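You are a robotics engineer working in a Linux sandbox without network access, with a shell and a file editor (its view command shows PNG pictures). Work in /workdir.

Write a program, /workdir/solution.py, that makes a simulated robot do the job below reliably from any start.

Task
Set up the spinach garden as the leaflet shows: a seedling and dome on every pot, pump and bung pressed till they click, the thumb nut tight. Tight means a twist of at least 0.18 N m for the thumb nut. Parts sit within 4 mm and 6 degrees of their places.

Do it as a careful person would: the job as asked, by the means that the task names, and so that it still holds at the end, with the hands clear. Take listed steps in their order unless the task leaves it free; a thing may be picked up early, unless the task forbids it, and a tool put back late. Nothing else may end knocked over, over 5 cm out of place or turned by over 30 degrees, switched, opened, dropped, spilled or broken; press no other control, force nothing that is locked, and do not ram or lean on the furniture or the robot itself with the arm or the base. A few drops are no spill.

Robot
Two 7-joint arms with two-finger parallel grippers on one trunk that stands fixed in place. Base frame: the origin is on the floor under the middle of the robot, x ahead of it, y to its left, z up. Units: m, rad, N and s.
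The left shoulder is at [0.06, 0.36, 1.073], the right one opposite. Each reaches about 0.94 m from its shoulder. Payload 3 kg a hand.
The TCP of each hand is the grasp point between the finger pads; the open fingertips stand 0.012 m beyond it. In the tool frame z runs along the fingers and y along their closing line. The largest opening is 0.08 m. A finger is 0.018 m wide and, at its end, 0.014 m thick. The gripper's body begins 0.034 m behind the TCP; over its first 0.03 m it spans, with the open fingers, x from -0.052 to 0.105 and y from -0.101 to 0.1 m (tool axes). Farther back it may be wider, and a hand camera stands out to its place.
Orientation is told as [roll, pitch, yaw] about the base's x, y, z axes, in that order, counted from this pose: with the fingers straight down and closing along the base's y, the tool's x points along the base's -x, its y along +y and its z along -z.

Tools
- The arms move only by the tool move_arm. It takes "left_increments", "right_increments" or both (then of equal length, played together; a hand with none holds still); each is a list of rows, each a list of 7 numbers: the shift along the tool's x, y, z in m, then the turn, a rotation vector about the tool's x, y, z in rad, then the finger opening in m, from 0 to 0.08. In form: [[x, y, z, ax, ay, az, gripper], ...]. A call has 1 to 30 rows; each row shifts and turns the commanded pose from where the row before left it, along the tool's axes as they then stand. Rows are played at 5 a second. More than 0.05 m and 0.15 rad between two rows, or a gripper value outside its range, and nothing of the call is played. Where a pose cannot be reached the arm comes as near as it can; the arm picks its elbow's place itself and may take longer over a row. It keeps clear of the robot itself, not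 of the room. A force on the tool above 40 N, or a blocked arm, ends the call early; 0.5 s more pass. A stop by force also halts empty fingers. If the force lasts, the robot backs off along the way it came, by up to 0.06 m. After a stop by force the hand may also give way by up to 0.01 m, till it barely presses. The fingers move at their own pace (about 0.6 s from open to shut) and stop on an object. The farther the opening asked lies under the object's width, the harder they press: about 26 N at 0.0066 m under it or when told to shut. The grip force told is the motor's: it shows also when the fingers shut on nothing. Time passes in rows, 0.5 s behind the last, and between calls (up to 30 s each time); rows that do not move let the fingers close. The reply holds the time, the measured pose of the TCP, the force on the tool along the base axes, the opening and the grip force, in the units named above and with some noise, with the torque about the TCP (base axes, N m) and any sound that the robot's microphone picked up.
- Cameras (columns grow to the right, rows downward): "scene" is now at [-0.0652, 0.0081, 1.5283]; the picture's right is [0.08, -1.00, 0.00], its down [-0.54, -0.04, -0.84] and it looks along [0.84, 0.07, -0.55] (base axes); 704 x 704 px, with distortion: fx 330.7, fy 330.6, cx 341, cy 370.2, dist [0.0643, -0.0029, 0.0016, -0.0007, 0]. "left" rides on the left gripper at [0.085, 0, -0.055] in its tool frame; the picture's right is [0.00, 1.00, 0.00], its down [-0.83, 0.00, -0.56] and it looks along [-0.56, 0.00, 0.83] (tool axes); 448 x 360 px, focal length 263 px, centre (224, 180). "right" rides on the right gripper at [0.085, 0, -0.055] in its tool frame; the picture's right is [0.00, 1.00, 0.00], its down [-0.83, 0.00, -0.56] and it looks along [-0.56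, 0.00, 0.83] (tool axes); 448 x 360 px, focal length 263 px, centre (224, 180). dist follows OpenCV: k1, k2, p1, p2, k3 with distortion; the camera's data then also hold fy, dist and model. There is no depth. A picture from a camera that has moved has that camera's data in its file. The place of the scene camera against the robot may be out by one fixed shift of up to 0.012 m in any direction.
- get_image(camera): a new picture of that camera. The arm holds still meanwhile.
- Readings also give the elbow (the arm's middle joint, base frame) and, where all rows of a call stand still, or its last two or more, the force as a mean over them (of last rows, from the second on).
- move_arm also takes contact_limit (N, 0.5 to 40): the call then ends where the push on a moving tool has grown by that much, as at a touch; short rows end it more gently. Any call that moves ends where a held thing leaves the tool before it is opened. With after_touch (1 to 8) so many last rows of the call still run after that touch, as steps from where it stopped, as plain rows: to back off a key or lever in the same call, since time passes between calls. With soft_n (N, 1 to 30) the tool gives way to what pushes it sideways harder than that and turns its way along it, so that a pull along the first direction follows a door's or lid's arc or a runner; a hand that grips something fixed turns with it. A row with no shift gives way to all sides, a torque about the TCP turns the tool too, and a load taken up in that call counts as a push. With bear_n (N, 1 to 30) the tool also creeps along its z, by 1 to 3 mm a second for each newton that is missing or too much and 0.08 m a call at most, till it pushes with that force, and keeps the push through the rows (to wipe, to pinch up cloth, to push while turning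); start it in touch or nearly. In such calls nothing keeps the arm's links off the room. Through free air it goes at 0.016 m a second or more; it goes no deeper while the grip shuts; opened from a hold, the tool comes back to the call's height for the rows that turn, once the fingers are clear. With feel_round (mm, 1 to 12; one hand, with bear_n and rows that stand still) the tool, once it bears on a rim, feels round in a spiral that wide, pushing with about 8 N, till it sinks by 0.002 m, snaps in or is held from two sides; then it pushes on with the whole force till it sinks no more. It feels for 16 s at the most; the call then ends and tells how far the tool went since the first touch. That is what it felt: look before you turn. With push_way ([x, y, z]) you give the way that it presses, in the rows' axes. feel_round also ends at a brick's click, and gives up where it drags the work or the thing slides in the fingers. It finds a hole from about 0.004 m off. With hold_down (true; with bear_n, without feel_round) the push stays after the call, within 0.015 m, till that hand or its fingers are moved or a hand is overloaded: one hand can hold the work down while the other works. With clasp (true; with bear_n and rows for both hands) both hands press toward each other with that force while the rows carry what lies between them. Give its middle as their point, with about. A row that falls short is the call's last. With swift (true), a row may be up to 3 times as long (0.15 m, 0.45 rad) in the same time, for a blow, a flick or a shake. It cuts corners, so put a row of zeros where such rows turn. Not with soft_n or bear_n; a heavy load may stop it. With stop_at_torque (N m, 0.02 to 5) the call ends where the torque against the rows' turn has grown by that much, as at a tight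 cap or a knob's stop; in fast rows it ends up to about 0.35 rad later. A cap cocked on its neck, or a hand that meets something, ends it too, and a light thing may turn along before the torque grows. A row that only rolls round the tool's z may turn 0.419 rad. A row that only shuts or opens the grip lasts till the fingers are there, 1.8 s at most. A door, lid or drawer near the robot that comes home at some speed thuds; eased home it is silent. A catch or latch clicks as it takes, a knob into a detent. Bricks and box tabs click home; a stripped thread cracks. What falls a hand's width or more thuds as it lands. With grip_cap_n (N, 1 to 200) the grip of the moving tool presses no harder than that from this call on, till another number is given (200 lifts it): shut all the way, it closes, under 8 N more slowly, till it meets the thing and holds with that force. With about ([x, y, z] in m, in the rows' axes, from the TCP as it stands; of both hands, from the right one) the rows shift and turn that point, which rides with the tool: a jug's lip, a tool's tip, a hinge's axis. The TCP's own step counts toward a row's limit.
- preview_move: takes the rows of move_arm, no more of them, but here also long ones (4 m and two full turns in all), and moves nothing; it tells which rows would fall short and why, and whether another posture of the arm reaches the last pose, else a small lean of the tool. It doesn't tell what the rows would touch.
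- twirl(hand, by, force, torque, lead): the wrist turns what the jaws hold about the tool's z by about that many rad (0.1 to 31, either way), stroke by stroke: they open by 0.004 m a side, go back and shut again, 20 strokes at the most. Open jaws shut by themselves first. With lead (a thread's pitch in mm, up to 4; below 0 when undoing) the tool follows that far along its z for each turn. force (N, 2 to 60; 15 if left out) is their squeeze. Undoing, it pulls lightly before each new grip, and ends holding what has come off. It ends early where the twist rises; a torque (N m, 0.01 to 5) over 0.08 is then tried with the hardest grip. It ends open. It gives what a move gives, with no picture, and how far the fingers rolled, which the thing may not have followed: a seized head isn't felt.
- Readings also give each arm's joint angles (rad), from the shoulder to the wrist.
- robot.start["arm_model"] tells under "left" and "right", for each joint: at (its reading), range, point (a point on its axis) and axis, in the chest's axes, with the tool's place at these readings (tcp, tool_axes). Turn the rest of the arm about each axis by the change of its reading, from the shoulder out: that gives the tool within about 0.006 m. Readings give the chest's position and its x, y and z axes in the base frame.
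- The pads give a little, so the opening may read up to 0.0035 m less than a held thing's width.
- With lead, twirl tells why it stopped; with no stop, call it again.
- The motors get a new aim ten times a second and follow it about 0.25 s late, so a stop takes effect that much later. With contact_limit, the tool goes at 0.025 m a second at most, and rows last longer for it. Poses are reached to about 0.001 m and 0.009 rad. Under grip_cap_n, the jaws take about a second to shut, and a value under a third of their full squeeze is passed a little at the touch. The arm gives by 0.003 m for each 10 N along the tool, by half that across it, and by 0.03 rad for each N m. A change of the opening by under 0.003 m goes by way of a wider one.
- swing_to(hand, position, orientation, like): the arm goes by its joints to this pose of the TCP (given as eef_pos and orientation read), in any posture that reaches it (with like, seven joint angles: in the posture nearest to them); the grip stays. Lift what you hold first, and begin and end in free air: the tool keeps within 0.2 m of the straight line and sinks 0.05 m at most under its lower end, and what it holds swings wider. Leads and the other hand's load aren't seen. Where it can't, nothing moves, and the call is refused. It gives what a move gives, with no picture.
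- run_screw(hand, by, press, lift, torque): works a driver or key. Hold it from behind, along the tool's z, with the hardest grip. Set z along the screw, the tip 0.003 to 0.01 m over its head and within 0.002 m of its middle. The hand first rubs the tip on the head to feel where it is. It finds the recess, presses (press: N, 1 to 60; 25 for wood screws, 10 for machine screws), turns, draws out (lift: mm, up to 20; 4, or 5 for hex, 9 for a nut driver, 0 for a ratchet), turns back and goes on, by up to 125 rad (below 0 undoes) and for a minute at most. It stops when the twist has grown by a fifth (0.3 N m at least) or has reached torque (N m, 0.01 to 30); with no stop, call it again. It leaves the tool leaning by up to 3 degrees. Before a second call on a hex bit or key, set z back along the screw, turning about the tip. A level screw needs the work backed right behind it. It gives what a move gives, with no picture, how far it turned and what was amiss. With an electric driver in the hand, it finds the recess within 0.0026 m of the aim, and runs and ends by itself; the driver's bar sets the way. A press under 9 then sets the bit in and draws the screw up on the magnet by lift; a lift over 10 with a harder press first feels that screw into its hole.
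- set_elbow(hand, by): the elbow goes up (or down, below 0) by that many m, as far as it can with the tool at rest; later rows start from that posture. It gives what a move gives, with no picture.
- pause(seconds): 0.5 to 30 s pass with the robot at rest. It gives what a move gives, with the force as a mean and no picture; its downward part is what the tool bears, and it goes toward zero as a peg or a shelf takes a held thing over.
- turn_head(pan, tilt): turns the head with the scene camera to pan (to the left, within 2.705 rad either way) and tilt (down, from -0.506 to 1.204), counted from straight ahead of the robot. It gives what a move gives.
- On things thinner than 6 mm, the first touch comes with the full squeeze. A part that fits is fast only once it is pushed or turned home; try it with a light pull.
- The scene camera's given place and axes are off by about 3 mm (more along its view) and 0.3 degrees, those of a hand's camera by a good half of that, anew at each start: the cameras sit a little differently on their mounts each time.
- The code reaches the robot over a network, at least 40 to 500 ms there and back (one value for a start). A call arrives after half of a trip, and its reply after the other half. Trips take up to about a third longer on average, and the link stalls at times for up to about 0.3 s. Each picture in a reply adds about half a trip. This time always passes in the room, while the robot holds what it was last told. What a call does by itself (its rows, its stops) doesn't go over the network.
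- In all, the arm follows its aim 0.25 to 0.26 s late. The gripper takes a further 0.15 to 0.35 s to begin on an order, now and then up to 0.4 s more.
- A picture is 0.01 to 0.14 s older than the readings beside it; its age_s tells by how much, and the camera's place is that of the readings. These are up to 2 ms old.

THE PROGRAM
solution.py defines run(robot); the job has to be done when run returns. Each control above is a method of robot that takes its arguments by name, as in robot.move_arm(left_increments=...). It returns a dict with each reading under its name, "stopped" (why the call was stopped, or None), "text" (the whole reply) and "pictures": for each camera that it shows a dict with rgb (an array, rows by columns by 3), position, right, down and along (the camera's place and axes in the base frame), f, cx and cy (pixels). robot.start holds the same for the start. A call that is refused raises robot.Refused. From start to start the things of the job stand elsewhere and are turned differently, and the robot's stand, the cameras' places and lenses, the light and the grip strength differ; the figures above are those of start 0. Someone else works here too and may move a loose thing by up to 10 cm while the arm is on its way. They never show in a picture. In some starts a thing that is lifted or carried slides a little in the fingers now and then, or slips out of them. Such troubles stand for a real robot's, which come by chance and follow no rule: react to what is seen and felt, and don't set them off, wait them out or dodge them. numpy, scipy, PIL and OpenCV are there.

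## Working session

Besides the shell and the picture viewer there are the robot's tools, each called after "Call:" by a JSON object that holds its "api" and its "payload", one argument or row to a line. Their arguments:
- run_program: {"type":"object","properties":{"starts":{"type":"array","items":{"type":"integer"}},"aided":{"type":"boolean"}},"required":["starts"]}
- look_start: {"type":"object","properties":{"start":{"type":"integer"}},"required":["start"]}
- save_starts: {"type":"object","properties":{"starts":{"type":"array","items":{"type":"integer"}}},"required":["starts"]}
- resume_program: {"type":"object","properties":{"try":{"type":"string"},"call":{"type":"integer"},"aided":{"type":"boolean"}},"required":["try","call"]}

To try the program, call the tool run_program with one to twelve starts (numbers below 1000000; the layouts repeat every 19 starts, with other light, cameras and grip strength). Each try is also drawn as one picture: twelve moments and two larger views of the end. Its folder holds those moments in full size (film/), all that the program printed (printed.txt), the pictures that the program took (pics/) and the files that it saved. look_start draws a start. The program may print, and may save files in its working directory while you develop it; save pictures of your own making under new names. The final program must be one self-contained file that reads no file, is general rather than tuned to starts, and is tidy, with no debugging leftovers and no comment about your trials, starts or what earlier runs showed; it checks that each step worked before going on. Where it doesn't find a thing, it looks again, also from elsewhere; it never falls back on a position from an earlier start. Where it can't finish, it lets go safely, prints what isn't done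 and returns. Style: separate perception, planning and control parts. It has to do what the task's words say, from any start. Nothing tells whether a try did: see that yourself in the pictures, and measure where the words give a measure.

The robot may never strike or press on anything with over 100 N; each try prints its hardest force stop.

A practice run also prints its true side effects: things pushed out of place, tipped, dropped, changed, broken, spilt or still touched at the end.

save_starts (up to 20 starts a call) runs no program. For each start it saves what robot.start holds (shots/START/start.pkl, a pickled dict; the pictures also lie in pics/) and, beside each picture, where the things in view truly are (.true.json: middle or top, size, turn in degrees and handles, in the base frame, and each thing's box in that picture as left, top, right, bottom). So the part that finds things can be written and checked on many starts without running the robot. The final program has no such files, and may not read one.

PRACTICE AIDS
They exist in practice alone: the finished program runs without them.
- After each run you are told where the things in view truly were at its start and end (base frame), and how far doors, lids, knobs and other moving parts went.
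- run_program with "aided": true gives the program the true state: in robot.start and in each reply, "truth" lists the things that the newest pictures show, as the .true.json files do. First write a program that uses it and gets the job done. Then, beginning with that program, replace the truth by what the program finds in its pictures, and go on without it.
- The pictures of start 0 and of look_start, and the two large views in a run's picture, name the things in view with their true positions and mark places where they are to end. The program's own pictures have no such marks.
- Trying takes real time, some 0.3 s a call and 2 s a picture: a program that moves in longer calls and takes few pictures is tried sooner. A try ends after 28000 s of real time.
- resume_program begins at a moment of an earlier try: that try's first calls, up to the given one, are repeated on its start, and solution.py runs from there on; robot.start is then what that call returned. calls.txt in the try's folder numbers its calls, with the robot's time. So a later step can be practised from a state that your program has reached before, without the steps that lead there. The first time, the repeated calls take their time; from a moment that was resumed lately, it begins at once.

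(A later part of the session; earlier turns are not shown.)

Call:
{"api": "run_program", "payload": {
  "starts": [2,3,6,8,9,10],
  "aided": true
}}

```text
start 2: the program ran to its end; ended at 310 s after 144 calls; force stops 0; side effects: none; picture: runs/025_start2/film.png
truly, at the start (base frame, m): garden tank middle [0.815, -0.005, 0.778], turned -87.0 degrees; planting deck middle [0.666, 0.312, 0.77], turned -89.0 degrees; net pot middle [0.612, -0.189, 0.77], turned -89.0 degrees; spinach seedling middle [0.679, -0.188, 0.781], turned -89.0 degrees; seedling dome middle [0.747, -0.187, 0.773], turned -89.0 degrees; net pot middle [0.613, -0.257, 0.77], turned -89.0 degrees; spinach seedling middle [0.68, -0.256, 0.781], turned -89.0 degrees; seedling dome middle [0.748, -0.255, 0.773], turned -89.0 degrees; net pot middle [0.614, -0.325, 0.77], turned -89.0 degrees; spinach seedling middle [0.681, -0.324, 0.781], turned -89.0 degrees; seedling dome middle [0.749, -0.323, 0.773], turned -89.0 degrees; net pot middle [0.615, -0.393, 0.77], turned -89.0 degrees; spinach seedling middle [0.682, -0.392, 0.781], turned -89.0 degrees; seedling dome middle [0.75, -0.391, 0.773], turned -89.0 degrees; level stick middle [0.815, -0.186, 0.781], turned -89.0 degrees; lamp post middle [0.884, -0.287, 0.85], turned -89.0 degrees
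truly, at the end (base frame, m): garden tank middle [0.662, -0.007, 0.778], turned -89.0 degrees; planting deck middle [0.646, -0.007, 0.82], turned -89.0 degrees; net pot middle [0.668, -0.09, 0.804], turned -89.0 degrees; spinach seedling middle [0.679, -0.188, 0.781], turned -89.0 degrees; seedling dome middle [0.747, -0.187, 0.773], turned -89.0 degrees; net pot middle [0.668, -0.035, 0.804], turned -76.0 degrees; spinach seedling middle [0.68, -0.256, 0.781], turned -89.0 degrees; seedling dome middle [0.748, -0.255, 0.773], turned -89.0 degrees; net pot middle [0.665, 0.021, 0.804], turned -89.0 degrees; spinach seedling middle [0.681, -0.324, 0.781], turned -89.0 degrees; seedling dome middle [0.749, -0.323, 0.773], turned -89.0 degrees; net pot middle [0.665, 0.077, 0.804], turned -89.0 degrees; spinach seedling middle [0.682, -0.392, 0.781], turned -89.0 degrees; seedling dome middle [0.75, -0.391, 0.773], turned -89.0 degrees; level stick middle [0.607, 0.068, 0.797], turned -89.0 degrees; lamp post middle [0.884, -0.287, 0.85], turned -89.0 degrees
] y0.6 t0.0 d[0.  0.3 0. ] m0.83 v0.97
seen pot 3 [0.  0.3 0. ] 0.0 0.83
== pot 4 (after call 130)
  #131 t285.4 r 12  p[612.7, -194.5, 823.3] o[0.003, 0.003, 1.585] F[0.32, -0.06, -0.47] M[0.01, 0.0, 0.02] w48.5/0.0 ey-0.32 
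  #132 look v132r tool-reading [-0.09 -0.24 -0.16] [-1.2  0.1  0.1]
    fit pot: [ 612.2 -189.9  748. ] y0.8 t0.0 d[0.8 0.7 0. ] m0.80 v1.00
    search r7 0.1s pot: [ 612.2 -189.9  748. ] y0.8 t0.0 d[0.8 0.7 0. ] m0.80 v1.00
  #133 t287.5 r 1  p[611.6, -190.8, 811.7] o[0.003, 0.003, 1.583] F[0.1, 0.3, 0.2] M[-0.02, 0.03, 0.05] w48.5/0.0 ey-0.32 
  #134 t289.2 r 4 {'contact_limit': 3.0} p[611.5, -189.6, 797.5] o[0.003, 0.003, 1.585] F[-0.8, -0.1, 0.3] M[0.04, -0.02, -0.01] w48.5/0.1 ey-0.32 
  #135 t291.3 r 1 {'grip_cap_n': 200} p[611.6, -189.7, 797.8] o[0.003, 0.003, 1.585] F[0.05, 0.01, 0.17] M[-0.01, -0.02, 0.03] w33.6/30.2 ey-0.32 
  #136 look v136r tool-reading [-0.03 -0.35 -0.77] [-1.4 -0.3 -0.3]
    fit pot: [ 611.4 -190.6  746.7] y0.8 t1.7 d[-0.1 -0.3 -0.5] m0.84 v0.76
  #137 t293.9 r 5  p[613.3, -190.1, 837.7] o[0.003, 0.003, 1.583] F[0.5, 0.2, -1.0] M[0.02, 0.02, -0.02] w33.6/30.1 ey-0.32 
  #138 t297.0 r 10  p[671.7, -92.8, 889.8] o[0.003, 0.003, 1.583] F[0.33, 0.46, 0.01] M[0.02, 0.01, 0.03] w33.6/30.0 ey-0.29 
  #139 look v139r tool-reading [-0.04 -0.35 -0.27] [-1.3 -0.2  1.8]
    slide pot 4 1.0 87
    fit tank with its deck: [646.9  -7.7 740. ] y0.7 t0.0 d[ 0.1  0.6 -0. ] m0.86 v0.45
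    search r7 0.4s tank with its deck: [646.9  -7.7 740. ] y0.7 t0.0 d[ 0.1  0.6 -0. ] m0.86 v0.45
  #140 t299.5 r 1  p[670.6, -92.1, 876.4] o[0.003, 0.003, 1.585] F[-0.1, 0.1, 0.6] M[0.04, -0.01, -0.02] w33.6/30.0 ey-0.29 
  #141 t305.7 r 29 {'contact_limit': 3.0} p[668.1, -90.4, 831.6] o[0.003, 0.003, 1.585] F[0.6, -0.7, 0.4] M[-0.01, 0.01, 0.01] w33.6/30.2 ey-0.28 ["stopped in row 26 (right hand): the force on the tool changed by as much as was asked; the commanded pose now lies on the row's line, as far along as the tool got"]
gap pot 4 0.0 [0.1 0.9] [0. 0.]
  #142 t307.4 r 1 {'grip_cap_n': 200} p[668.1, -90.4, 831.6] o[0.003, 0.003, 1.585] F[0.08, -0.14, 0.29] M[-0.02, 0.02, -0.01] w48.5/0.1 ey-0.28 
  #143 t308.8 r 2  p[668.9, -91.2, 868.7] o[0.003, 0.003, 1.583] F[0.3, -0.4, -0.2] M[0.02, -0.02, 0.02] w48.5/0.1 ey-0.29 
  #144 look v144r tool-reading [-0.03  0.06 -0.16] [-1.2 -0.2  1.6]
    fit pot: [667.8 -90.5 781.8] y0.7 t0.0 d[-0.   0.9  0. ] m0.81 v0.98
seen pot 4 [-0.   0.9  0. ] 0.0 0.81
== seedling 1 (after call 144)
ALL DONE

start 3: the program ran to its end; ended at 271 s after 124 calls; force stops 0; side effects: none; picture: runs/025_start3/film.png
truly, at the start (base frame, m): garden tank middle [0.83, 0.046, 0.778], turned -91.0 degrees; planting deck middle [0.698, 0.35, 0.77], turned -85.0 degrees; net pot middle [0.62, -0.173, 0.77], turned -90.0 degrees; spinach seedling middle [0.687, -0.173, 0.781], turned -90.0 degrees; seedling dome middle [0.755, -0.173, 0.773], turned -90.0 degrees; net pot middle [0.62, -0.241, 0.77], turned -90.0 degrees; spinach seedling middle [0.687, -0.241, 0.781], turned -90.0 degrees; seedling dome middle [0.755, -0.241, 0.773], turned -90.0 degrees; net pot middle [0.62, -0.309, 0.77], turned -90.0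 degrees; spinach seedling middle [0.687, -0.309, 0.781], turned -90.0 degrees; seedling dome middle [0.755, -0.309, 0.773], turned -90.0 degrees; net pot middle [0.62, -0.377, 0.77], turned -90.0 degrees; spinach seedling middle [0.687, -0.377, 0.781], turned -90.0 degrees; seedling dome middle [0.755, -0.377, 0.773], turned -90.0 degrees; level stick middle [0.823, -0.173, 0.781], turned -90.0 degrees; lamp post middle [0.89, -0.275, 0.85], turned -90.0 degrees
truly, at the end (base frame, m): garden tank middle [0.668, 0.02, 0.778], turned -89.0 degrees; planting deck middle [0.652, 0.019, 0.82], turned -89.0 degrees; net pot middle [0.675, -0.064, 0.804], turned -89.0 degrees; spinach seedling middle [0.687, -0.173, 0.781], turned -90.0 degrees; seedling dome middle [0.755, -0.173, 0.773], turned -90.0 degrees; net pot middle [0.674, -0.008, 0.804], turned -89.0 degrees; spinach seedling middle [0.687, -0.241, 0.781], turned -90.0 degrees; seedling dome middle [0.755, -0.241, 0.773], turned -90.0 degrees; net pot middle [0.672, 0.048, 0.804], turned -85.0 degrees; spinach seedling middle [0.687, -0.309, 0.781], turned -90.0 degrees; seedling dome middle [0.755, -0.309, 0.773], turned -90.0 degrees; net pot middle [0.671, 0.105, 0.804], turned -89.0 degrees; spinach seedling middle [0.687, -0.377, 0.781], turned -90.0 degrees; seedling dome middle [0.755, -0.377, 0.773], turned -90.0 degrees; level stick middle [0.613, 0.093, 0.797], turned -88.0 degrees; lamp post middle [0.89, -0.275, 0.85], turned -90.0 degrees
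t: [674.1  -8.4 781.8] y1.4 t0.0 d[0.6 0.1 0. ] m0.81 v0.96
seen pot 3 [0.6 0.1 0. ] 0.0 0.81
== pot 4 (after call 110)
  #111 t246.8 r 12  p[621.0, -173.4, 824.9] o[0.0, 0.0, 1.573] F[0.82, -0.1, -0.33] M[0.01, 0.0, 0.02] w48.6/0.0 ey-0.32 
  #112 look v112r tool-reading [ 0.42  0.09 -0.71] [-0.1 -1.5 -1.5]
    fit pot: [ 620.3 -173.6  748. ] y0.1 t0.0 d[-0.7 -0.8 -0. ] m0.73 v1.00
    search r7 0.1s pot: [ 620.3 -173.6  748. ] y0.1 t0.0 d[-0.7 -0.8 -0. ] m0.73 v1.00
  #113 t249.0 r 1  p[620.4, -173.1, 813.4] o[0.0, 0.0, 1.573] F[0.4, 0.7, 1.4] M[-0.06, 0.03, 0.01] w48.6/0.0 ey-0.31 
  #114 t250.7 r 4 {'contact_limit': 3.0} p[620.8, -173.2, 797.6] o[0.0, 0.0, 1.573] F[0.7, 0.1, -0.5] M[-0.02, 0.02, 0.0] w48.6/0.0 ey-0.31 
  #115 t252.6 r 1 {'grip_cap_n': 200} p[620.6, -173.3, 797.8] o[0.0, 0.0, 1.573] F[-0.09, -0.02, 0.14] M[-0.02, -0.01, 0.01] w33.7/25.6 ey-0.31 
  #116 look v116r tool-reading [ 0.06 -0.23 -0.75] [-0.6 -1.6 -1.9]
    fit pot: [ 620.2 -173.7  747. ] y-0.1 t1.2 d[-0.5  0.1 -0.2] m0.83 v0.75
  #117 t255.3 r 5  p[621.0, -173.1, 837.3] o[0.0, 0.0, 1.573] F[0.2, 0.0, -0.1] M[0.0, 0.01, 0.02] w33.7/26.2 ey-0.31 
  #118 t258.6 r 11  p[675.1, -64.1, 889.5] o[0.002, 0.002, 1.595] F[0.04, 0.14, -0.08] M[0.04, 0.0, 0.02] w33.7/26.1 ey-0.28 
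  #119 look v119r tool-reading [ 0.46 -0.14 -0.48] [-0.1 -0.9 -0.9]
    slide pot 4 1.0 91
    fit tank with its deck: [652.7  19.  740. ] y1.3 t0.0 d[-0.1 -0.1 -0. ] m0.90 v0.48
    search r7 0.3s tank with its deck: [652.7  19.  740. ] y1.3 t0.0 d[-0.1 -0.1 -0. ] m0.90 v0.48
  #120 t261.1 r 1  p[674.4, -63.9, 875.6] o[0.002, 0.002, 1.595] F[0.0, 0.1, -0.2] M[0.03, 0.04, 0.0] w33.7/26.1 ey-0.28 
  #121 t266.9 r 28 {'contact_limit': 3.0} p[675.1, -64.4, 831.5] o[0.002, 0.002, 1.595] F[0.7, -0.1, 1.1] M[-0.02, -0.01, -0.02] w33.7/26.4 ey-0.27 ["stopped in row 23 (right hand): the force on the tool changed by as much as was asked; the commanded pose now lies on the row's line, as far along as the tool got"]
gap pot 4 -0.1 [ 0.3 -0.2] [0. 0.]
  #122 t268.6 r 1 {'grip_cap_n': 200} p[675.0, -64.4, 831.5] o[0.002, 0.002, 1.595] F[0.22, -0.24, 0.2] M[-0.01, 0.02, -0.02] w48.7/0.0 ey-0.27 
  #123 t270.1 r 2  p[675.2, -64.5, 869.2] o[0.002, 0.002, 1.595] F[-0.2, -0.9, -0.5] M[-0.01, -0.02, 0.0] w48.7/0.1 ey-0.28 
  #124 look v124r tool-reading [ 0.14  0.06 -0.49] [-0.2 -2.  -1.1]
    fit pot: [674.9 -64.4 781.8] y1.3 t0.0 d[0.2 0.2 0. ] m0.78 v0.97
seen pot 4 [0.2 0.2 0. ] 0.0 0.78
== seedling 1 (after call 124)
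ALL DONE

start 6: the program ran to its end; ended at 248 s after 131 calls; force stops 0; side effects: none; picture: runs/025_start6/film.png
truly, at the start (base frame, m): garden tank middle [0.85, 0.014, 0.778], turned -86.0 degrees; planting deck middle [0.686, 0.343, 0.77], turned -99.0 degrees; net pot middle [0.62, -0.173, 0.77], turned -90.0 degrees; spinach seedling middle [0.687, -0.173, 0.781], turned -90.0 degrees; seedling dome middle [0.755, -0.173, 0.773], turned -90.0 degrees; net pot middle [0.62, -0.241, 0.77], turned -90.0 degrees; spinach seedling middle [0.687, -0.241, 0.781], turned -90.0 degrees; seedling dome middle [0.755, -0.241, 0.773], turned -90.0 degrees; net pot middle [0.62, -0.309, 0.77], turned -90.0 degrees; spinach seedling middle [0.687, -0.309, 0.781], turned -90.0 degrees; seedling dome middle [0.755, -0.309, 0.773], turned -90.0 degrees; net pot middle [0.62, -0.377, 0.77], turned -90.0 degrees; spinach seedling middle [0.687, -0.377, 0.781], turned -90.0 degrees; seedling dome middle [0.755, -0.377, 0.773], turned -90.0 degrees; level stick middle [0.823, -0.173, 0.781], turned -90.0 degrees; lamp post middle [0.89, -0.275, 0.85], turned -90.0 degrees
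truly, at the end (base frame, m): garden tank middle [0.666, 0.01, 0.778], turned -92.0 degrees; planting deck middle [0.651, 0.011, 0.82], turned -92.0 degrees; net pot middle [0.668, -0.074, 0.804], turned -92.0 degrees; spinach seedling middle [0.687, -0.173, 0.781], turned -90.0 degrees; seedling dome middle [0.755, -0.173, 0.773], turned -90.0 degrees; net pot middle [0.67, -0.017, 0.804], turned -92.0 degrees; spinach seedling middle [0.687, -0.241, 0.781], turned -90.0 degrees; seedling dome middle [0.755, -0.241, 0.773], turned -90.0 degrees; net pot middle [0.671, 0.039, 0.804], turned -92.0 degrees; spinach seedling middle [0.687, -0.309, 0.781], turned -90.0 degrees; seedling dome middle [0.755, -0.309, 0.773], turned -90.0 degrees; net pot middle [0.675, 0.095, 0.804], turned -111.0 degrees; spinach seedling middle [0.687, -0.377, 0.781], turned -90.0 degrees; seedling dome middle [0.755, -0.377, 0.773], turned -90.0 degrees; level stick middle [0.616, 0.087, 0.797], turned -92.0 degrees; lamp post middle [0.89, -0.275, 0.85], turned -90.0 degrees
.0 d[0.1 0.9 0. ] m0.85 v0.97
seen pot 3 [0.1 0.9 0. ] 0.0 0.85
== pot 4 (after call 117)
  #118 t227.1 r 12  p[618.0, -172.5, 824.8] o[-0.002, 0.002, 1.576] F[-0.09, 0.39, -0.62] M[0.0, 0.0, 0.01] w48.5/0.1 ey-0.31 
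  #119 look v119r tool-reading [ 0.03 -0.07 -0.66] [-1.  -0.2  0.6]
    fit pot: [ 620.1 -173.8  748. ] y0.1 t0.0 d[ 1.8 -0.9 -0. ] m0.78 v1.00
    search r7 0.1s pot: [ 620.1 -173.8  748. ] y0.1 t0.0 d[ 1.8 -0.9 -0. ] m0.78 v1.00
  #120 t228.6 r 1  p[619.7, -173.4, 812.7] o[-0.002, 0.002, 1.576] F[-1.0, 0.8, -0.4] M[-0.02, -0.01, 0.0] w48.5/0.1 ey-0.31 
  #121 t230.1 r 4 {'contact_limit': 3.0} p[619.5, -174.1, 797.3] o[-0.002, 0.002, 1.576] F[-1.0, 0.5, -0.1] M[-0.02, 0.01, -0.01] w48.5/0.0 ey-0.31 
  #122 t232.0 r 1 {'grip_cap_n': 200} p[619.6, -174.2, 797.3] o[-0.002, 0.002, 1.576] F[-0.02, 0.07, 0.13] M[0.0, -0.04, 0.0] w33.8/32.6 ey-0.31 
  #123 look v123r tool-reading [ 0.37  0.03 -0.46] [-1.  -0.3  0.2]
    fit pot: [ 619.9 -174.1  746.7] y0.0 t1.6 d[-0.2 -0.2 -0.8] m0.85 v0.74
  #124 t234.1 r 5  p[619.9, -173.5, 837.3] o[-0.002, 0.002, 1.576] F[0.5, 0.2, -0.1] M[0.0, -0.02, 0.0] w33.8/33.1 ey-0.32 
  #125 t236.9 r 10  p[667.5, -74.8, 889.4] o[0.005, 0.001, 1.537] F[0.4, 0.38, -0.06] M[0.01, -0.03, 0.02] w33.8/32.6 ey-0.28 
  #126 look v126r tool-reading [ 0.11  0.06 -0.71] [-2.6 -0.3 -0.1]
    slide pot 4 0.98 90
    fit tank with its deck: [650.6  10.4 740. ] y-2.0 t0.0 d[-0.3  0.2 -0. ] m0.88 v0.48
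    search r7 0.4s tank with its deck: [650.6  10.4 740. ] y-2.0 t0.0 d[-0.3  0.2 -0. ] m0.88 v0.48
  #127 t238.8 r 1  p[667.6, -75.3, 875.8] o[0.004, 0.001, 1.537] F[0.3, -0.4, -0.1] M[-0.01, 0.01, 0.0] w33.8/33.0 ey-0.28 
  #128 t244.7 r 29 {'contact_limit': 3.0} p[668.4, -75.0, 831.3] o[0.005, 0.001, 1.537] F[-0.2, 0.7, 0.6] M[0.0, -0.03, -0.02] w33.8/33.5 ey-0.28 ["stopped in row 26 (right hand): the force on the tool changed by as much as was asked; the commanded pose now lies on the row's line, as far along as the tool got"]
gap pot 4 0.2 [ 0.6 -0.3] [0. 0.]
  #129 t246.0 r 1 {'grip_cap_n': 200} p[668.4, -75.0, 831.3] o[0.005, 0.001, 1.537] F[-0.2, -0.15, 0.36] M[0.0, 0.02, 0.01] w48.3/0.0 ey-0.28 
  #130 t247.1 r 2  p[667.8, -74.8, 869.1] o[0.005, 0.001, 1.536] F[0.2, -0.3, -0.7] M[0.02, 0.0, 0.02] w48.3/0.1 ey-0.28 
  #131 look v131r tool-reading [ 0.21 -0.32 -0.28] [-2.2 -0.4  1. ]
    fit pot: [668.3 -74.8 781.8] y-2.0 t0.0 d[ 0.7 -0.5  0. ] m0.81 v0.97
seen pot 4 [ 0.7 -0.5  0. ] 0.0 0.81
== seedling 1 (after call 131)
ALL DONE

start 8: the program ran to its end; ended at 90 s after 51 calls; force stops 0; side effects: none; picture: runs/025_start8/film.png
truly, at the start (base frame, m): garden tank middle [0.848, 0.022, 0.778], turned -91.0 degrees; planting deck middle [0.684, 0.314, 0.77], turned -88.0 degrees; net pot middle [0.61, -0.159, 0.77], turned -91.0 degrees; spinach seedling middle [0.677, -0.16, 0.781], turned -91.0 degrees; seedling dome middle [0.745, -0.161, 0.773], turned -91.0 degrees; net pot middle [0.609, -0.227, 0.77], turned -91.0 degrees; spinach seedling middle [0.676, -0.228, 0.781], turned -91.0 degrees; seedling dome middle [0.744, -0.229, 0.773], turned -91.0 degrees; net pot middle [0.608, -0.295, 0.77], turned -91.0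 degrees; spinach seedling middle [0.675, -0.296, 0.781], turned -91.0 degrees; seedling dome middle [0.743, -0.297, 0.773], turned -91.0 degrees; net pot middle [0.607, -0.363, 0.77], turned -91.0 degrees; spinach seedling middle [0.674, -0.364, 0.781], turned -91.0 degrees; seedling dome middle [0.742, -0.365, 0.773], turned -91.0 degrees; level stick middle [0.813, -0.162, 0.781], turned -91.0 degrees; lamp post middle [0.878, -0.265, 0.85], turned -91.0 degrees
truly, at the end (base frame, m): garden tank middle [0.655, 0.025, 0.778], turned -90.0 degrees; planting deck middle [0.684, 0.314, 0.77], turned -88.0 degrees; net pot middle [0.61, -0.159, 0.77], turned -90.0 degrees; spinach seedling middle [0.677, -0.159, 0.781], turned -90.0 degrees; seedling dome middle [0.745, -0.16, 0.773], turned -90.0 degrees; net pot middle [0.609, -0.227, 0.77], turned -90.0 degrees; spinach seedling middle [0.676, -0.227, 0.781], turned -90.0 degrees; seedling dome middle [0.744, -0.228, 0.773], turned -90.0 degrees; net pot middle [0.609, -0.295, 0.77], turned -90.0 degrees; spinach seedling middle [0.676, -0.295, 0.781], turned -90.0 degrees; seedling dome middle [0.744, -0.296, 0.773], turned -90.0 degrees; net pot middle [0.608, -0.363, 0.77], turned -90.0 degrees; spinach seedling middle [0.675, -0.363, 0.781], turned -90.0 degrees; seedling dome middle [0.743, -0.363, 0.773], turned -90.0 degrees; level stick middle [0.813, -0.16, 0.781], turned -90.0 degrees; lamp post middle [0.88, -0.263, 0.85], turned -90.0 degrees
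.81 v1.00
  #37 t73.1 r 1  p[874.9, -372.1, 811.9] o[-0.003, -0.175, -0.319] F[-0.6, -1.3, -0.3] M[0.05, -0.02, 0.03] w23.9/0.1 ey-0.35 
  #38 t74.4 r 6 {'contact_limit': 3.0} p[875.7, -371.7, 810.1] o[-0.002, -0.175, -0.319] F[0.0, -4.3, -0.8] M[0.02, 0.01, -0.04] w23.9/0.1 ey-0.35 ["stopped in row 3 (right hand): the force on the tool changed by as much as was asked; the commanded pose now lies on the row's line, as far along as the tool got"]
TROUBLE pump the fingers met something beside it
  #39 t75.8 r 3  p[876.6, -369.7, 900.5] o[-0.005, -0.175, -0.319] F[0.0, 0.0, -1.3] M[0.05, 0.02, -0.02] w23.9/0.0 ey-0.35 
  #40 t77.8 r 6  p[876.4, -370.8, 825.8] o[-0.002, -0.175, -0.321] F[0.72, -1.07, -0.32] M[0.03, -0.02, 0.01] w23.9/0.0 ey-0.35 
  #41 look v041r tool-reading [ 0.1   0.16 -0.45] [-0.8  2.6 -0.3]
    fit pump: [ 875.1 -370.2  748. ] y-18.0 t0.0 d[ 0.3  0.9 -0. ] m0.82 v1.00
  #42 t79.2 r 1  p[875.5, -371.5, 812.6] o[-0.002, -0.199, -0.312] F[-0.7, -2.4, -0.3] M[0.12, 0.0, -0.04] w23.9/0.1 ey-0.35 
  #43 t80.6 r 6 {'contact_limit': 3.0} p[875.8, -371.0, 811.0] o[0.004, -0.198, -0.318] F[1.2, -3.3, 0.3] M[0.16, 0.05, -0.17] w23.9/0.0 ey-0.35 ["stopped in row 3 (right hand): the force on the tool changed by as much as was asked; the commanded pose now lies on the row's line, as far along as the tool got"]
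TROUBLE pump the fingers met something beside it
FAILED  in run
    job.complete(step)
    ~~~~~~~~~~~~^^^^^^
  File "solution.py", line 1175, in complete
    return self.fit_part(step)
           ~~~~~~~~~~~~~^^^^^^
  File "solution.py", line 1184, in fit_part
    self.pick(step)
    ~~~~~~~~~^^^^^^
  File "solution.py", line 1038, in pick
    raise Trouble("the fingers met something beside it")
<run_path>.Trouble: the fingers met something beside it

  #44 t82.4 l 5  p[632.9, 312.9, 990.8] o[0.002, 0.003, -0.002] F[0.13, -0.18, 0.03] M[-0.01, 0.02, -0.01] w80.1/0.2 ey0.35 
  #45 look v045l tool-reading [-0.01 -0.07 -0.03] [-0.2  0.8 -1.2]
  #46 t84.6 r 5  p[875.6, -370.9, 811.1] o[0.002, -0.198, -0.318] F[-0.17, -3.47, 0.19] M[0.21, 0.01, -0.04] w23.9/0.1 ey-0.35 
  #47 look v047r tool-reading [ 0.22 -0.08 -0.75] [ 1.   1.5 -1.5]
  #48 t87.0 r 6  p[875.1, -370.6, 1016.0] o[-0.004, -0.199, -0.316] F[-0.8, -0.3, -0.1] M[-0.01, 0.01, 0.02] w23.9/0.1 ey-0.35 
  #49 t89.3 r 8  p[722.8, -370.5, 1029.7] o[-0.002, 0.002, 0.0] F[-0.6, 0.16, -0.06] M[0.02, -0.04, 0.03] w23.9/0.2 ey-0.36 
  #50 look v050r tool-reading [ 0.16 -0.03 -0.52] [-0.1  0.5 -1.4]

start 9: the program ran to its end; ended at 229 s after 131 calls; force stops 0; side effects: none; picture: runs/025_start9/film.png
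truly, at the start (base frame, m): garden tank middle [0.875, 0.02, 0.778], turned -89.0 degrees; planting deck middle [0.683, 0.341, 0.77], turned -100.0 degrees; net pot middle [0.618, -0.163, 0.77], turned -93.0 degrees; spinach seedling middle [0.685, -0.166, 0.781], turned -93.0 degrees; seedling dome middle [0.753, -0.169, 0.773], turned -93.0 degrees; net pot middle [0.614, -0.23, 0.77], turned -93.0 degrees; spinach seedling middle [0.681, -0.234, 0.781], turned -93.0 degrees; seedling dome middle [0.749, -0.237, 0.773], turned -93.0 degrees; net pot middle [0.611, -0.298, 0.77], turned -93.0 degrees; spinach seedling middle [0.678, -0.302, 0.781], turned -93.0 degrees; seedling dome middle [0.746, -0.305, 0.773], turned -93.0 degrees; net pot middle [0.608, -0.366, 0.77], turned -93.0 degrees; spinach seedling middle [0.675, -0.37, 0.781], turned -93.0 degrees; seedling dome middle [0.743, -0.373, 0.773], turned -93.0 degrees; level stick middle [0.82, -0.172, 0.781], turned -93.0 degrees; lamp post middle [0.882, -0.277, 0.85], turned -93.0 degrees
truly, at the end (base frame, m): garden tank middle [0.66, 0.021, 0.778], turned -93.0 degrees; planting deck middle [0.645, 0.021, 0.82], turned -92.0 degrees; net pot middle [0.662, -0.063, 0.804], turned -93.0 degrees; spinach seedling middle [0.685, -0.166, 0.781], turned -93.0 degrees; seedling dome middle [0.753, -0.169, 0.773], turned -93.0 degrees; net pot middle [0.664, -0.007, 0.804], turned -93.0 degrees; spinach seedling middle [0.681, -0.234, 0.781], turned -93.0 degrees; seedling dome middle [0.749, -0.237, 0.773], turned -93.0 degrees; net pot middle [0.665, 0.048, 0.804], turned -93.0 degrees; spinach seedling middle [0.678, -0.302, 0.781], turned -93.0 degrees; seedling dome middle [0.746, -0.305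, 0.773], turned -93.0 degrees; net pot middle [0.667, 0.105, 0.804], turned -93.0 degrees; spinach seedling middle [0.675, -0.37, 0.781], turned -93.0 degrees; seedling dome middle [0.743, -0.373, 0.773], turned -93.0 degrees; level stick middle [0.61, 0.097, 0.797], turned -93.0 degrees; lamp post middle [0.882, -0.277, 0.85], turned -93.0 degrees
2  0.8]
    fit pot: [664.4  -7.3 781.8] y-2.7 t0.0 d[ 0.4 -0.   0. ] m0.78 v0.95
seen pot 3 [ 0.4 -0.   0. ] 0.0 0.78
== pot 4 (after call 117)
  #118 t211.2 r 12  p[617.8, -165.1, 823.9] o[0.0, 0.002, 1.522] F[0.25, -0.25, -0.52] M[0.01, 0.01, 0.0] w48.4/0.0 ey-0.31 
  #119 look v119r tool-reading [-0.12  0.22  0.11] [2.2 0.3 1.7]
    fit pot: [ 617.6 -162.4  748. ] y-2.9 t0.0 d[0.2 0.2 0. ] m0.77 v1.00
    search r7 0.1s pot: [ 617.6 -162.4  748. ] y-2.9 t0.0 d[0.2 0.2 0. ] m0.77 v1.00
  #120 t212.4 r 1  p[619.4, -163.2, 814.0] o[-0.002, 0.0, 1.522] F[0.1, 0.2, 0.2] M[-0.04, -0.02, 0.01] w48.4/0.1 ey-0.31 
  #121 t213.8 r 4 {'contact_limit': 3.0} p[617.8, -163.0, 797.7] o[-0.002, 0.0, 1.522] F[0.6, -0.1, 0.6] M[0.02, 0.01, 0.02] w48.4/0.1 ey-0.30 
  #122 t215.6 r 1 {'grip_cap_n': 200} p[617.6, -163.0, 797.6] o[0.0, 0.0, 1.522] F[0.02, 0.16, 0.02] M[0.0, 0.0, 0.01] w33.4/44.4 ey-0.30 
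  #123 look v123r tool-reading [-0.46  0.11 -0.4 ] [0.  0.2 1.2]
    fit pot: [ 617.5 -162.9  747. ] y-2.7 t1.4 d[ 0.4 -0.6 -0.6] m0.85 v0.74
  #124 t217.4 r 5  p[616.6, -162.5, 837.1] o[0.0, 0.002, 1.522] F[0.2, 0.4, 0.3] M[-0.02, 0.03, 0.0] w33.4/44.6 ey-0.31 
  #125 t220.2 r 10  p[661.5, -62.7, 888.4] o[0.0, 0.0, 1.522] F[0.46, 0.32, -0.01] M[-0.01, -0.01, 0.01] w33.4/44.2 ey-0.28 
  #126 look v126r tool-reading [-0.09  0.21  0.  ] [0.1 0.3 1.4]
    slide pot 4 0.94 90
    fit tank with its deck: [645.3  21.6 740. ] y-2.7 t0.0 d[ 0.  -0.1  0. ] m0.93 v0.48
    search r7 0.4s tank with its deck: [645.3  21.6 740. ] y-2.7 t0.0 d[ 0.  -0.1  0. ] m0.93 v0.48
  #127 t221.8 r 1  p[661.5, -62.5, 874.7] o[0.0, 0.0, 1.522] F[0.3, -0.2, 0.0] M[-0.01, -0.03, 0.02] w33.4/43.9 ey-0.28 
  #128 t227.1 r 28 {'contact_limit': 3.0} p[661.5, -63.3, 831.6] o[0.0, 0.002, 1.522] F[0.1, -0.2, -1.0] M[0.03, 0.03, 0.01] w33.4/43.6 ey-0.27 ["stopped in row 23 (right hand): the force on the tool changed by as much as was asked; the commanded pose now lies on the row's line, as far along as the tool got"]
gap pot 4 0.2 [0.3 0.5] [0. 0.]
  #129 t228.2 r 1 {'grip_cap_n': 200} p[661.5, -63.2, 831.6] o[0.0, 0.0, 1.522] F[0.22, -0.17, 0.24] M[0.02, -0.01, -0.01] w48.3/0.0 ey-0.27 
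  #130 t229.2 r 2  p[660.9, -62.6, 868.6] o[0.0, 0.0, 1.522] F[0.5, 0.5, -0.1] M[0.0, 0.01, -0.01] w48.3/0.0 ey-0.28 
  #131 look v131r tool-reading [-0.07  0.02  0.02] [0.3 0.4 1.1]
    fit pot: [661.7 -62.8 781.8] y-2.7 t0.0 d[0.4 0.4 0. ] m0.82 v0.96
seen pot 4 [0.4 0.4 0. ] 0.0 0.82
== seedling 1 (after call 131)
ALL DONE

start 10: the program ran to its end; ended at 77 s after 49 calls; force stops 0; side effects: none; picture: runs/025_start10/film.png
truly, at the start (base frame, m): garden tank middle [0.837, -0.014, 0.778], turned -106.0 degrees; planting deck middle [0.699, 0.348, 0.77], turned -93.0 degrees; net pot middle [0.616, -0.211, 0.77], turned -90.0 degrees; spinach seedling middle [0.683, -0.211, 0.781], turned -90.0 degrees; seedling dome middle [0.751, -0.211, 0.773], turned -90.0 degrees; net pot middle [0.615, -0.279, 0.77], turned -90.0 degrees; spinach seedling middle [0.682, -0.279, 0.781], turned -90.0 degrees; seedling dome middle [0.75, -0.279, 0.773], turned -90.0 degrees; net pot middle [0.615, -0.347, 0.77], turned -90.0 degrees; spinach seedling middle [0.682, -0.347, 0.781], turned -90.0 degrees; seedling dome middle [0.75, -0.347, 0.773], turned -90.0 degrees; net pot middle [0.615, -0.415, 0.77], turned -90.0 degrees; spinach seedling middle [0.682, -0.415, 0.781], turned -90.0 degrees; seedling dome middle [0.75, -0.415, 0.773], turned -90.0 degrees; level stick middle [0.819, -0.211, 0.781], turned -90.0 degrees; lamp post middle [0.885, -0.313, 0.85], turned -90.0 degrees
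truly, at the end (base frame, m): garden tank middle [0.663, -0.015, 0.778], turned -91.0 degrees; planting deck middle [0.699, 0.348, 0.77], turned -93.0 degrees; net pot middle [0.616, -0.21, 0.77], turned -89.0 degrees; spinach seedling middle [0.683, -0.209, 0.781], turned -89.0 degrees; seedling dome middle [0.751, -0.208, 0.773], turned -89.0 degrees; net pot middle [0.617, -0.278, 0.77], turned -89.0 degrees; spinach seedling middle [0.684, -0.277, 0.781], turned -89.0 degrees; seedling dome middle [0.752, -0.276, 0.773], turned -89.0 degrees; net pot middle [0.618, -0.346, 0.77], turned -89.0 degrees; spinach seedling middle [0.685, -0.345, 0.781], turned -89.0 degrees; seedling dome middle [0.753, -0.344, 0.773], turned -89.0 degrees; net pot middle [0.619, -0.414, 0.77], turned -89.0 degrees; spinach seedling middle [0.686, -0.413, 0.781], turned -89.0 degrees; seedling dome middle [0.754, -0.412, 0.773], turned -89.0 degrees; level stick middle [0.819, -0.207, 0.781], turned -89.0 degrees; lamp post middle [0.887, -0.309, 0.85], turned -89.0 degrees
2/0.0 ey-0.38 
  #36 look v036r tool-reading [ 0.24 -0.21  0.15] [-0.1 -0.7  0.5]
    fit pump: [ 876.9 -410.2  748. ] y-1.4 t0.0 d[ 0.4  0.4 -0. ] m0.94 v1.00
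  #37 t65.0 r 1  p[876.7, -414.6, 812.2] o[0.028, -0.204, -0.031] F[-0.6, -3.8, 2.0] M[0.41, -0.04, 0.09] w23.2/0.2 ey-0.38 
  #38 t66.3 r 6 {'contact_limit': 3.0} p[878.1, -414.7, 809.6] o[0.031, -0.208, -0.031] F[1.0, -2.9, 1.3] M[0.17, -0.01, -0.02] w23.2/0.2 ey-0.38 ["stopped in row 3 (right hand): the force on the tool changed by as much as was asked; the commanded pose now lies on the row's line, as far along as the tool got"]
TROUBLE pump the fingers met something beside it
  #39 t67.6 r 3  p[876.5, -412.4, 899.4] o[0.011, -0.204, -0.021] F[0.8, -0.7, 0.2] M[-0.01, 0.0, 0.01] w23.2/0.1 ey-0.37 
  #40 t69.4 r 6  p[876.2, -412.6, 825.2] o[0.018, -0.204, -0.023] F[-0.11, -2.96, 0.43] M[0.23, -0.03, 0.03] w23.2/0.0 ey-0.38 
  #41 look v041r tool-reading [ 0.3   0.02 -0.15] [-0.9 -1.7  0.3]
    fit pump: [ 878.  -407.9  748. ] y-0.9 t0.0 d[ 1.1  2.4 -0. ] m0.90 v1.00
  #42 t70.4 r 1  p[877.8, -412.5, 812.8] o[0.026, -0.206, -0.025] F[-1.1, -7.0, 2.7] M[0.54, -0.06, 0.12] w23.2/0.0 ey-0.38 
  #43 t71.7 r 6 {'contact_limit': 3.0} p[878.3, -412.5, 810.3] o[0.037, -0.208, -0.028] F[-0.6, -2.1, 0.1] M[0.12, 0.01, 0.02] w23.2/0.0 ey-0.38 ["stopped in row 3 (right hand): the force on the tool changed by as much as was asked; the commanded pose now lies on the row's line, as far along as the tool got"]
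TROUBLE pump the fingers met something beside it
FAILED  in run
    job.complete(step)
    ~~~~~~~~~~~~^^^^^^
  File "solution.py", line 1175, in complete
    return self.fit_part(step)
           ~~~~~~~~~~~~~^^^^^^
  File "solution.py", line 1184, in fit_part
    self.pick(step)
    ~~~~~~~~~^^^^^^
  File "solution.py", line 1038, in pick
    raise Trouble("the fingers met something beside it")
<run_path>.Trouble: the fingers met something beside it

  #44 t73.3 l 5  p[649.4, 347.1, 990.6] o[0.0, -0.002, 0.002] F[-0.03, 0.04, 0.14] M[0.02, 0.0, -0.04] w80.2/0.1 ey0.35 
  #45 look v045l tool-reading [-0.16  0.04  0.61] [ 0.3 -0.5 -0.6]
  #46 t75.0 r 5  p[878.3, -412.5, 810.4] o[0.035, -0.208, -0.028] F[0.14, -1.27, 0.7] M[0.11, 0.05, -0.04] w23.2/0.1 ey-0.38 
  #47 look v047r tool-reading [ 0.04 -0.09 -0.03] [ 0.2 -0.8  1.1]
  #48 t77.2 r 6  p[876.3, -423.1, 1020.9] o[0.063, -0.217, -0.035] F[-0.3, 0.1, -0.5] M[0.01, 0.0, -0.01] w23.2/0.2 ey-0.39 
the right arm did not get where it was sent (out of reach)
```

```bash
cd /workdir; wc -l src/*.py; ls runs | tail -30; cat dev/sum.sh; cat dev/log.sh; bash dev/sum.sh 025
```

```text
   90 src/a_geometry.py
  177 src/b_shapes.py
  308 src/c_perception.py
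  202 src/d_planning.py
  112 src/e_arm.py
  307 src/f_job.py
 1196 total
007_start0
008_start0
009_start0
010_start0
011_start0
012_start0
013_start0
014_start0
015_start0
016_start0
017_start0
018_start0
019_start0
020_start1
020_start2
021_start2
022_start2
023_start1
024_start2
024_start3
024_start4
024_start5
024_start6
024_start7
025_start10
025_start2
025_start3
025_start6
025_start8
025_start9
#!/bin/bash
# sum.sh RUNPREFIX : troubles, misses, low slide shares per try
for d in /workdir/runs/$1*; do echo "--- $(basename $d)"; awk '/^gap/{n=$0; sub(/ -?[0-9.]+ \[.*/,"",n); sub(/gap /,"",n); c[n]++} /^TROUBLE|^FAILED|Trouble:|Error|ALL DONE|TRUE/{print substr($0,1,120)} / slide /{if($(NF-1)<0.8) print} /^ *#[0-9]/{k=$1} END{s=""; for(n in c) if(c[n]>1) s=s n " x" c[n] "; "; print "retries: " s " calls " k}' $d/printed.txt | uniq; done
#!/bin/bash
# log.sh RUN [width] : compact printed.txt
sed -e 's/"stopped in row \([0-9]*\)[^"]*as much as was asked[^"]*"/TOUCH\1/' -e "s/{'contact_limit': \([0-9.]*\)}/L\1/" -e 's/, / /g' -e 's/ ey[-0-9.]*//' -e 's/  */ /g' /workdir/runs/$1*/printed.txt | grep -v ' look v' | cut -c1-${2:-170}
--- 025_start10
TROUBLE pump the fingers met something beside it
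FAILED  in run
<run_path>.Trouble: the fingers met something beside it
retries:  calls #48
--- 025_start2
TROUBLE deck it slipped out of the fingers
    slide deck 0.53 128
    slide bung 0.78 40
    slide pot 3 0.64 91
ALL DONE
retries: deck x2;  calls #144
--- 025_start3
ALL DONE
retries:  calls #124
--- 025_start6
    slide pot 1 0.56 91
ALL DONE
retries: level stick x2;  calls #131
--- 025_start8
TROUBLE pump the fingers met something beside it
FAILED  in run
<run_path>.Trouble: the fingers met something beside it
retries:  calls #50
--- 025_start9
    slide deck 0.74 141
ALL DONE
retries: deck x2;  calls #131
```

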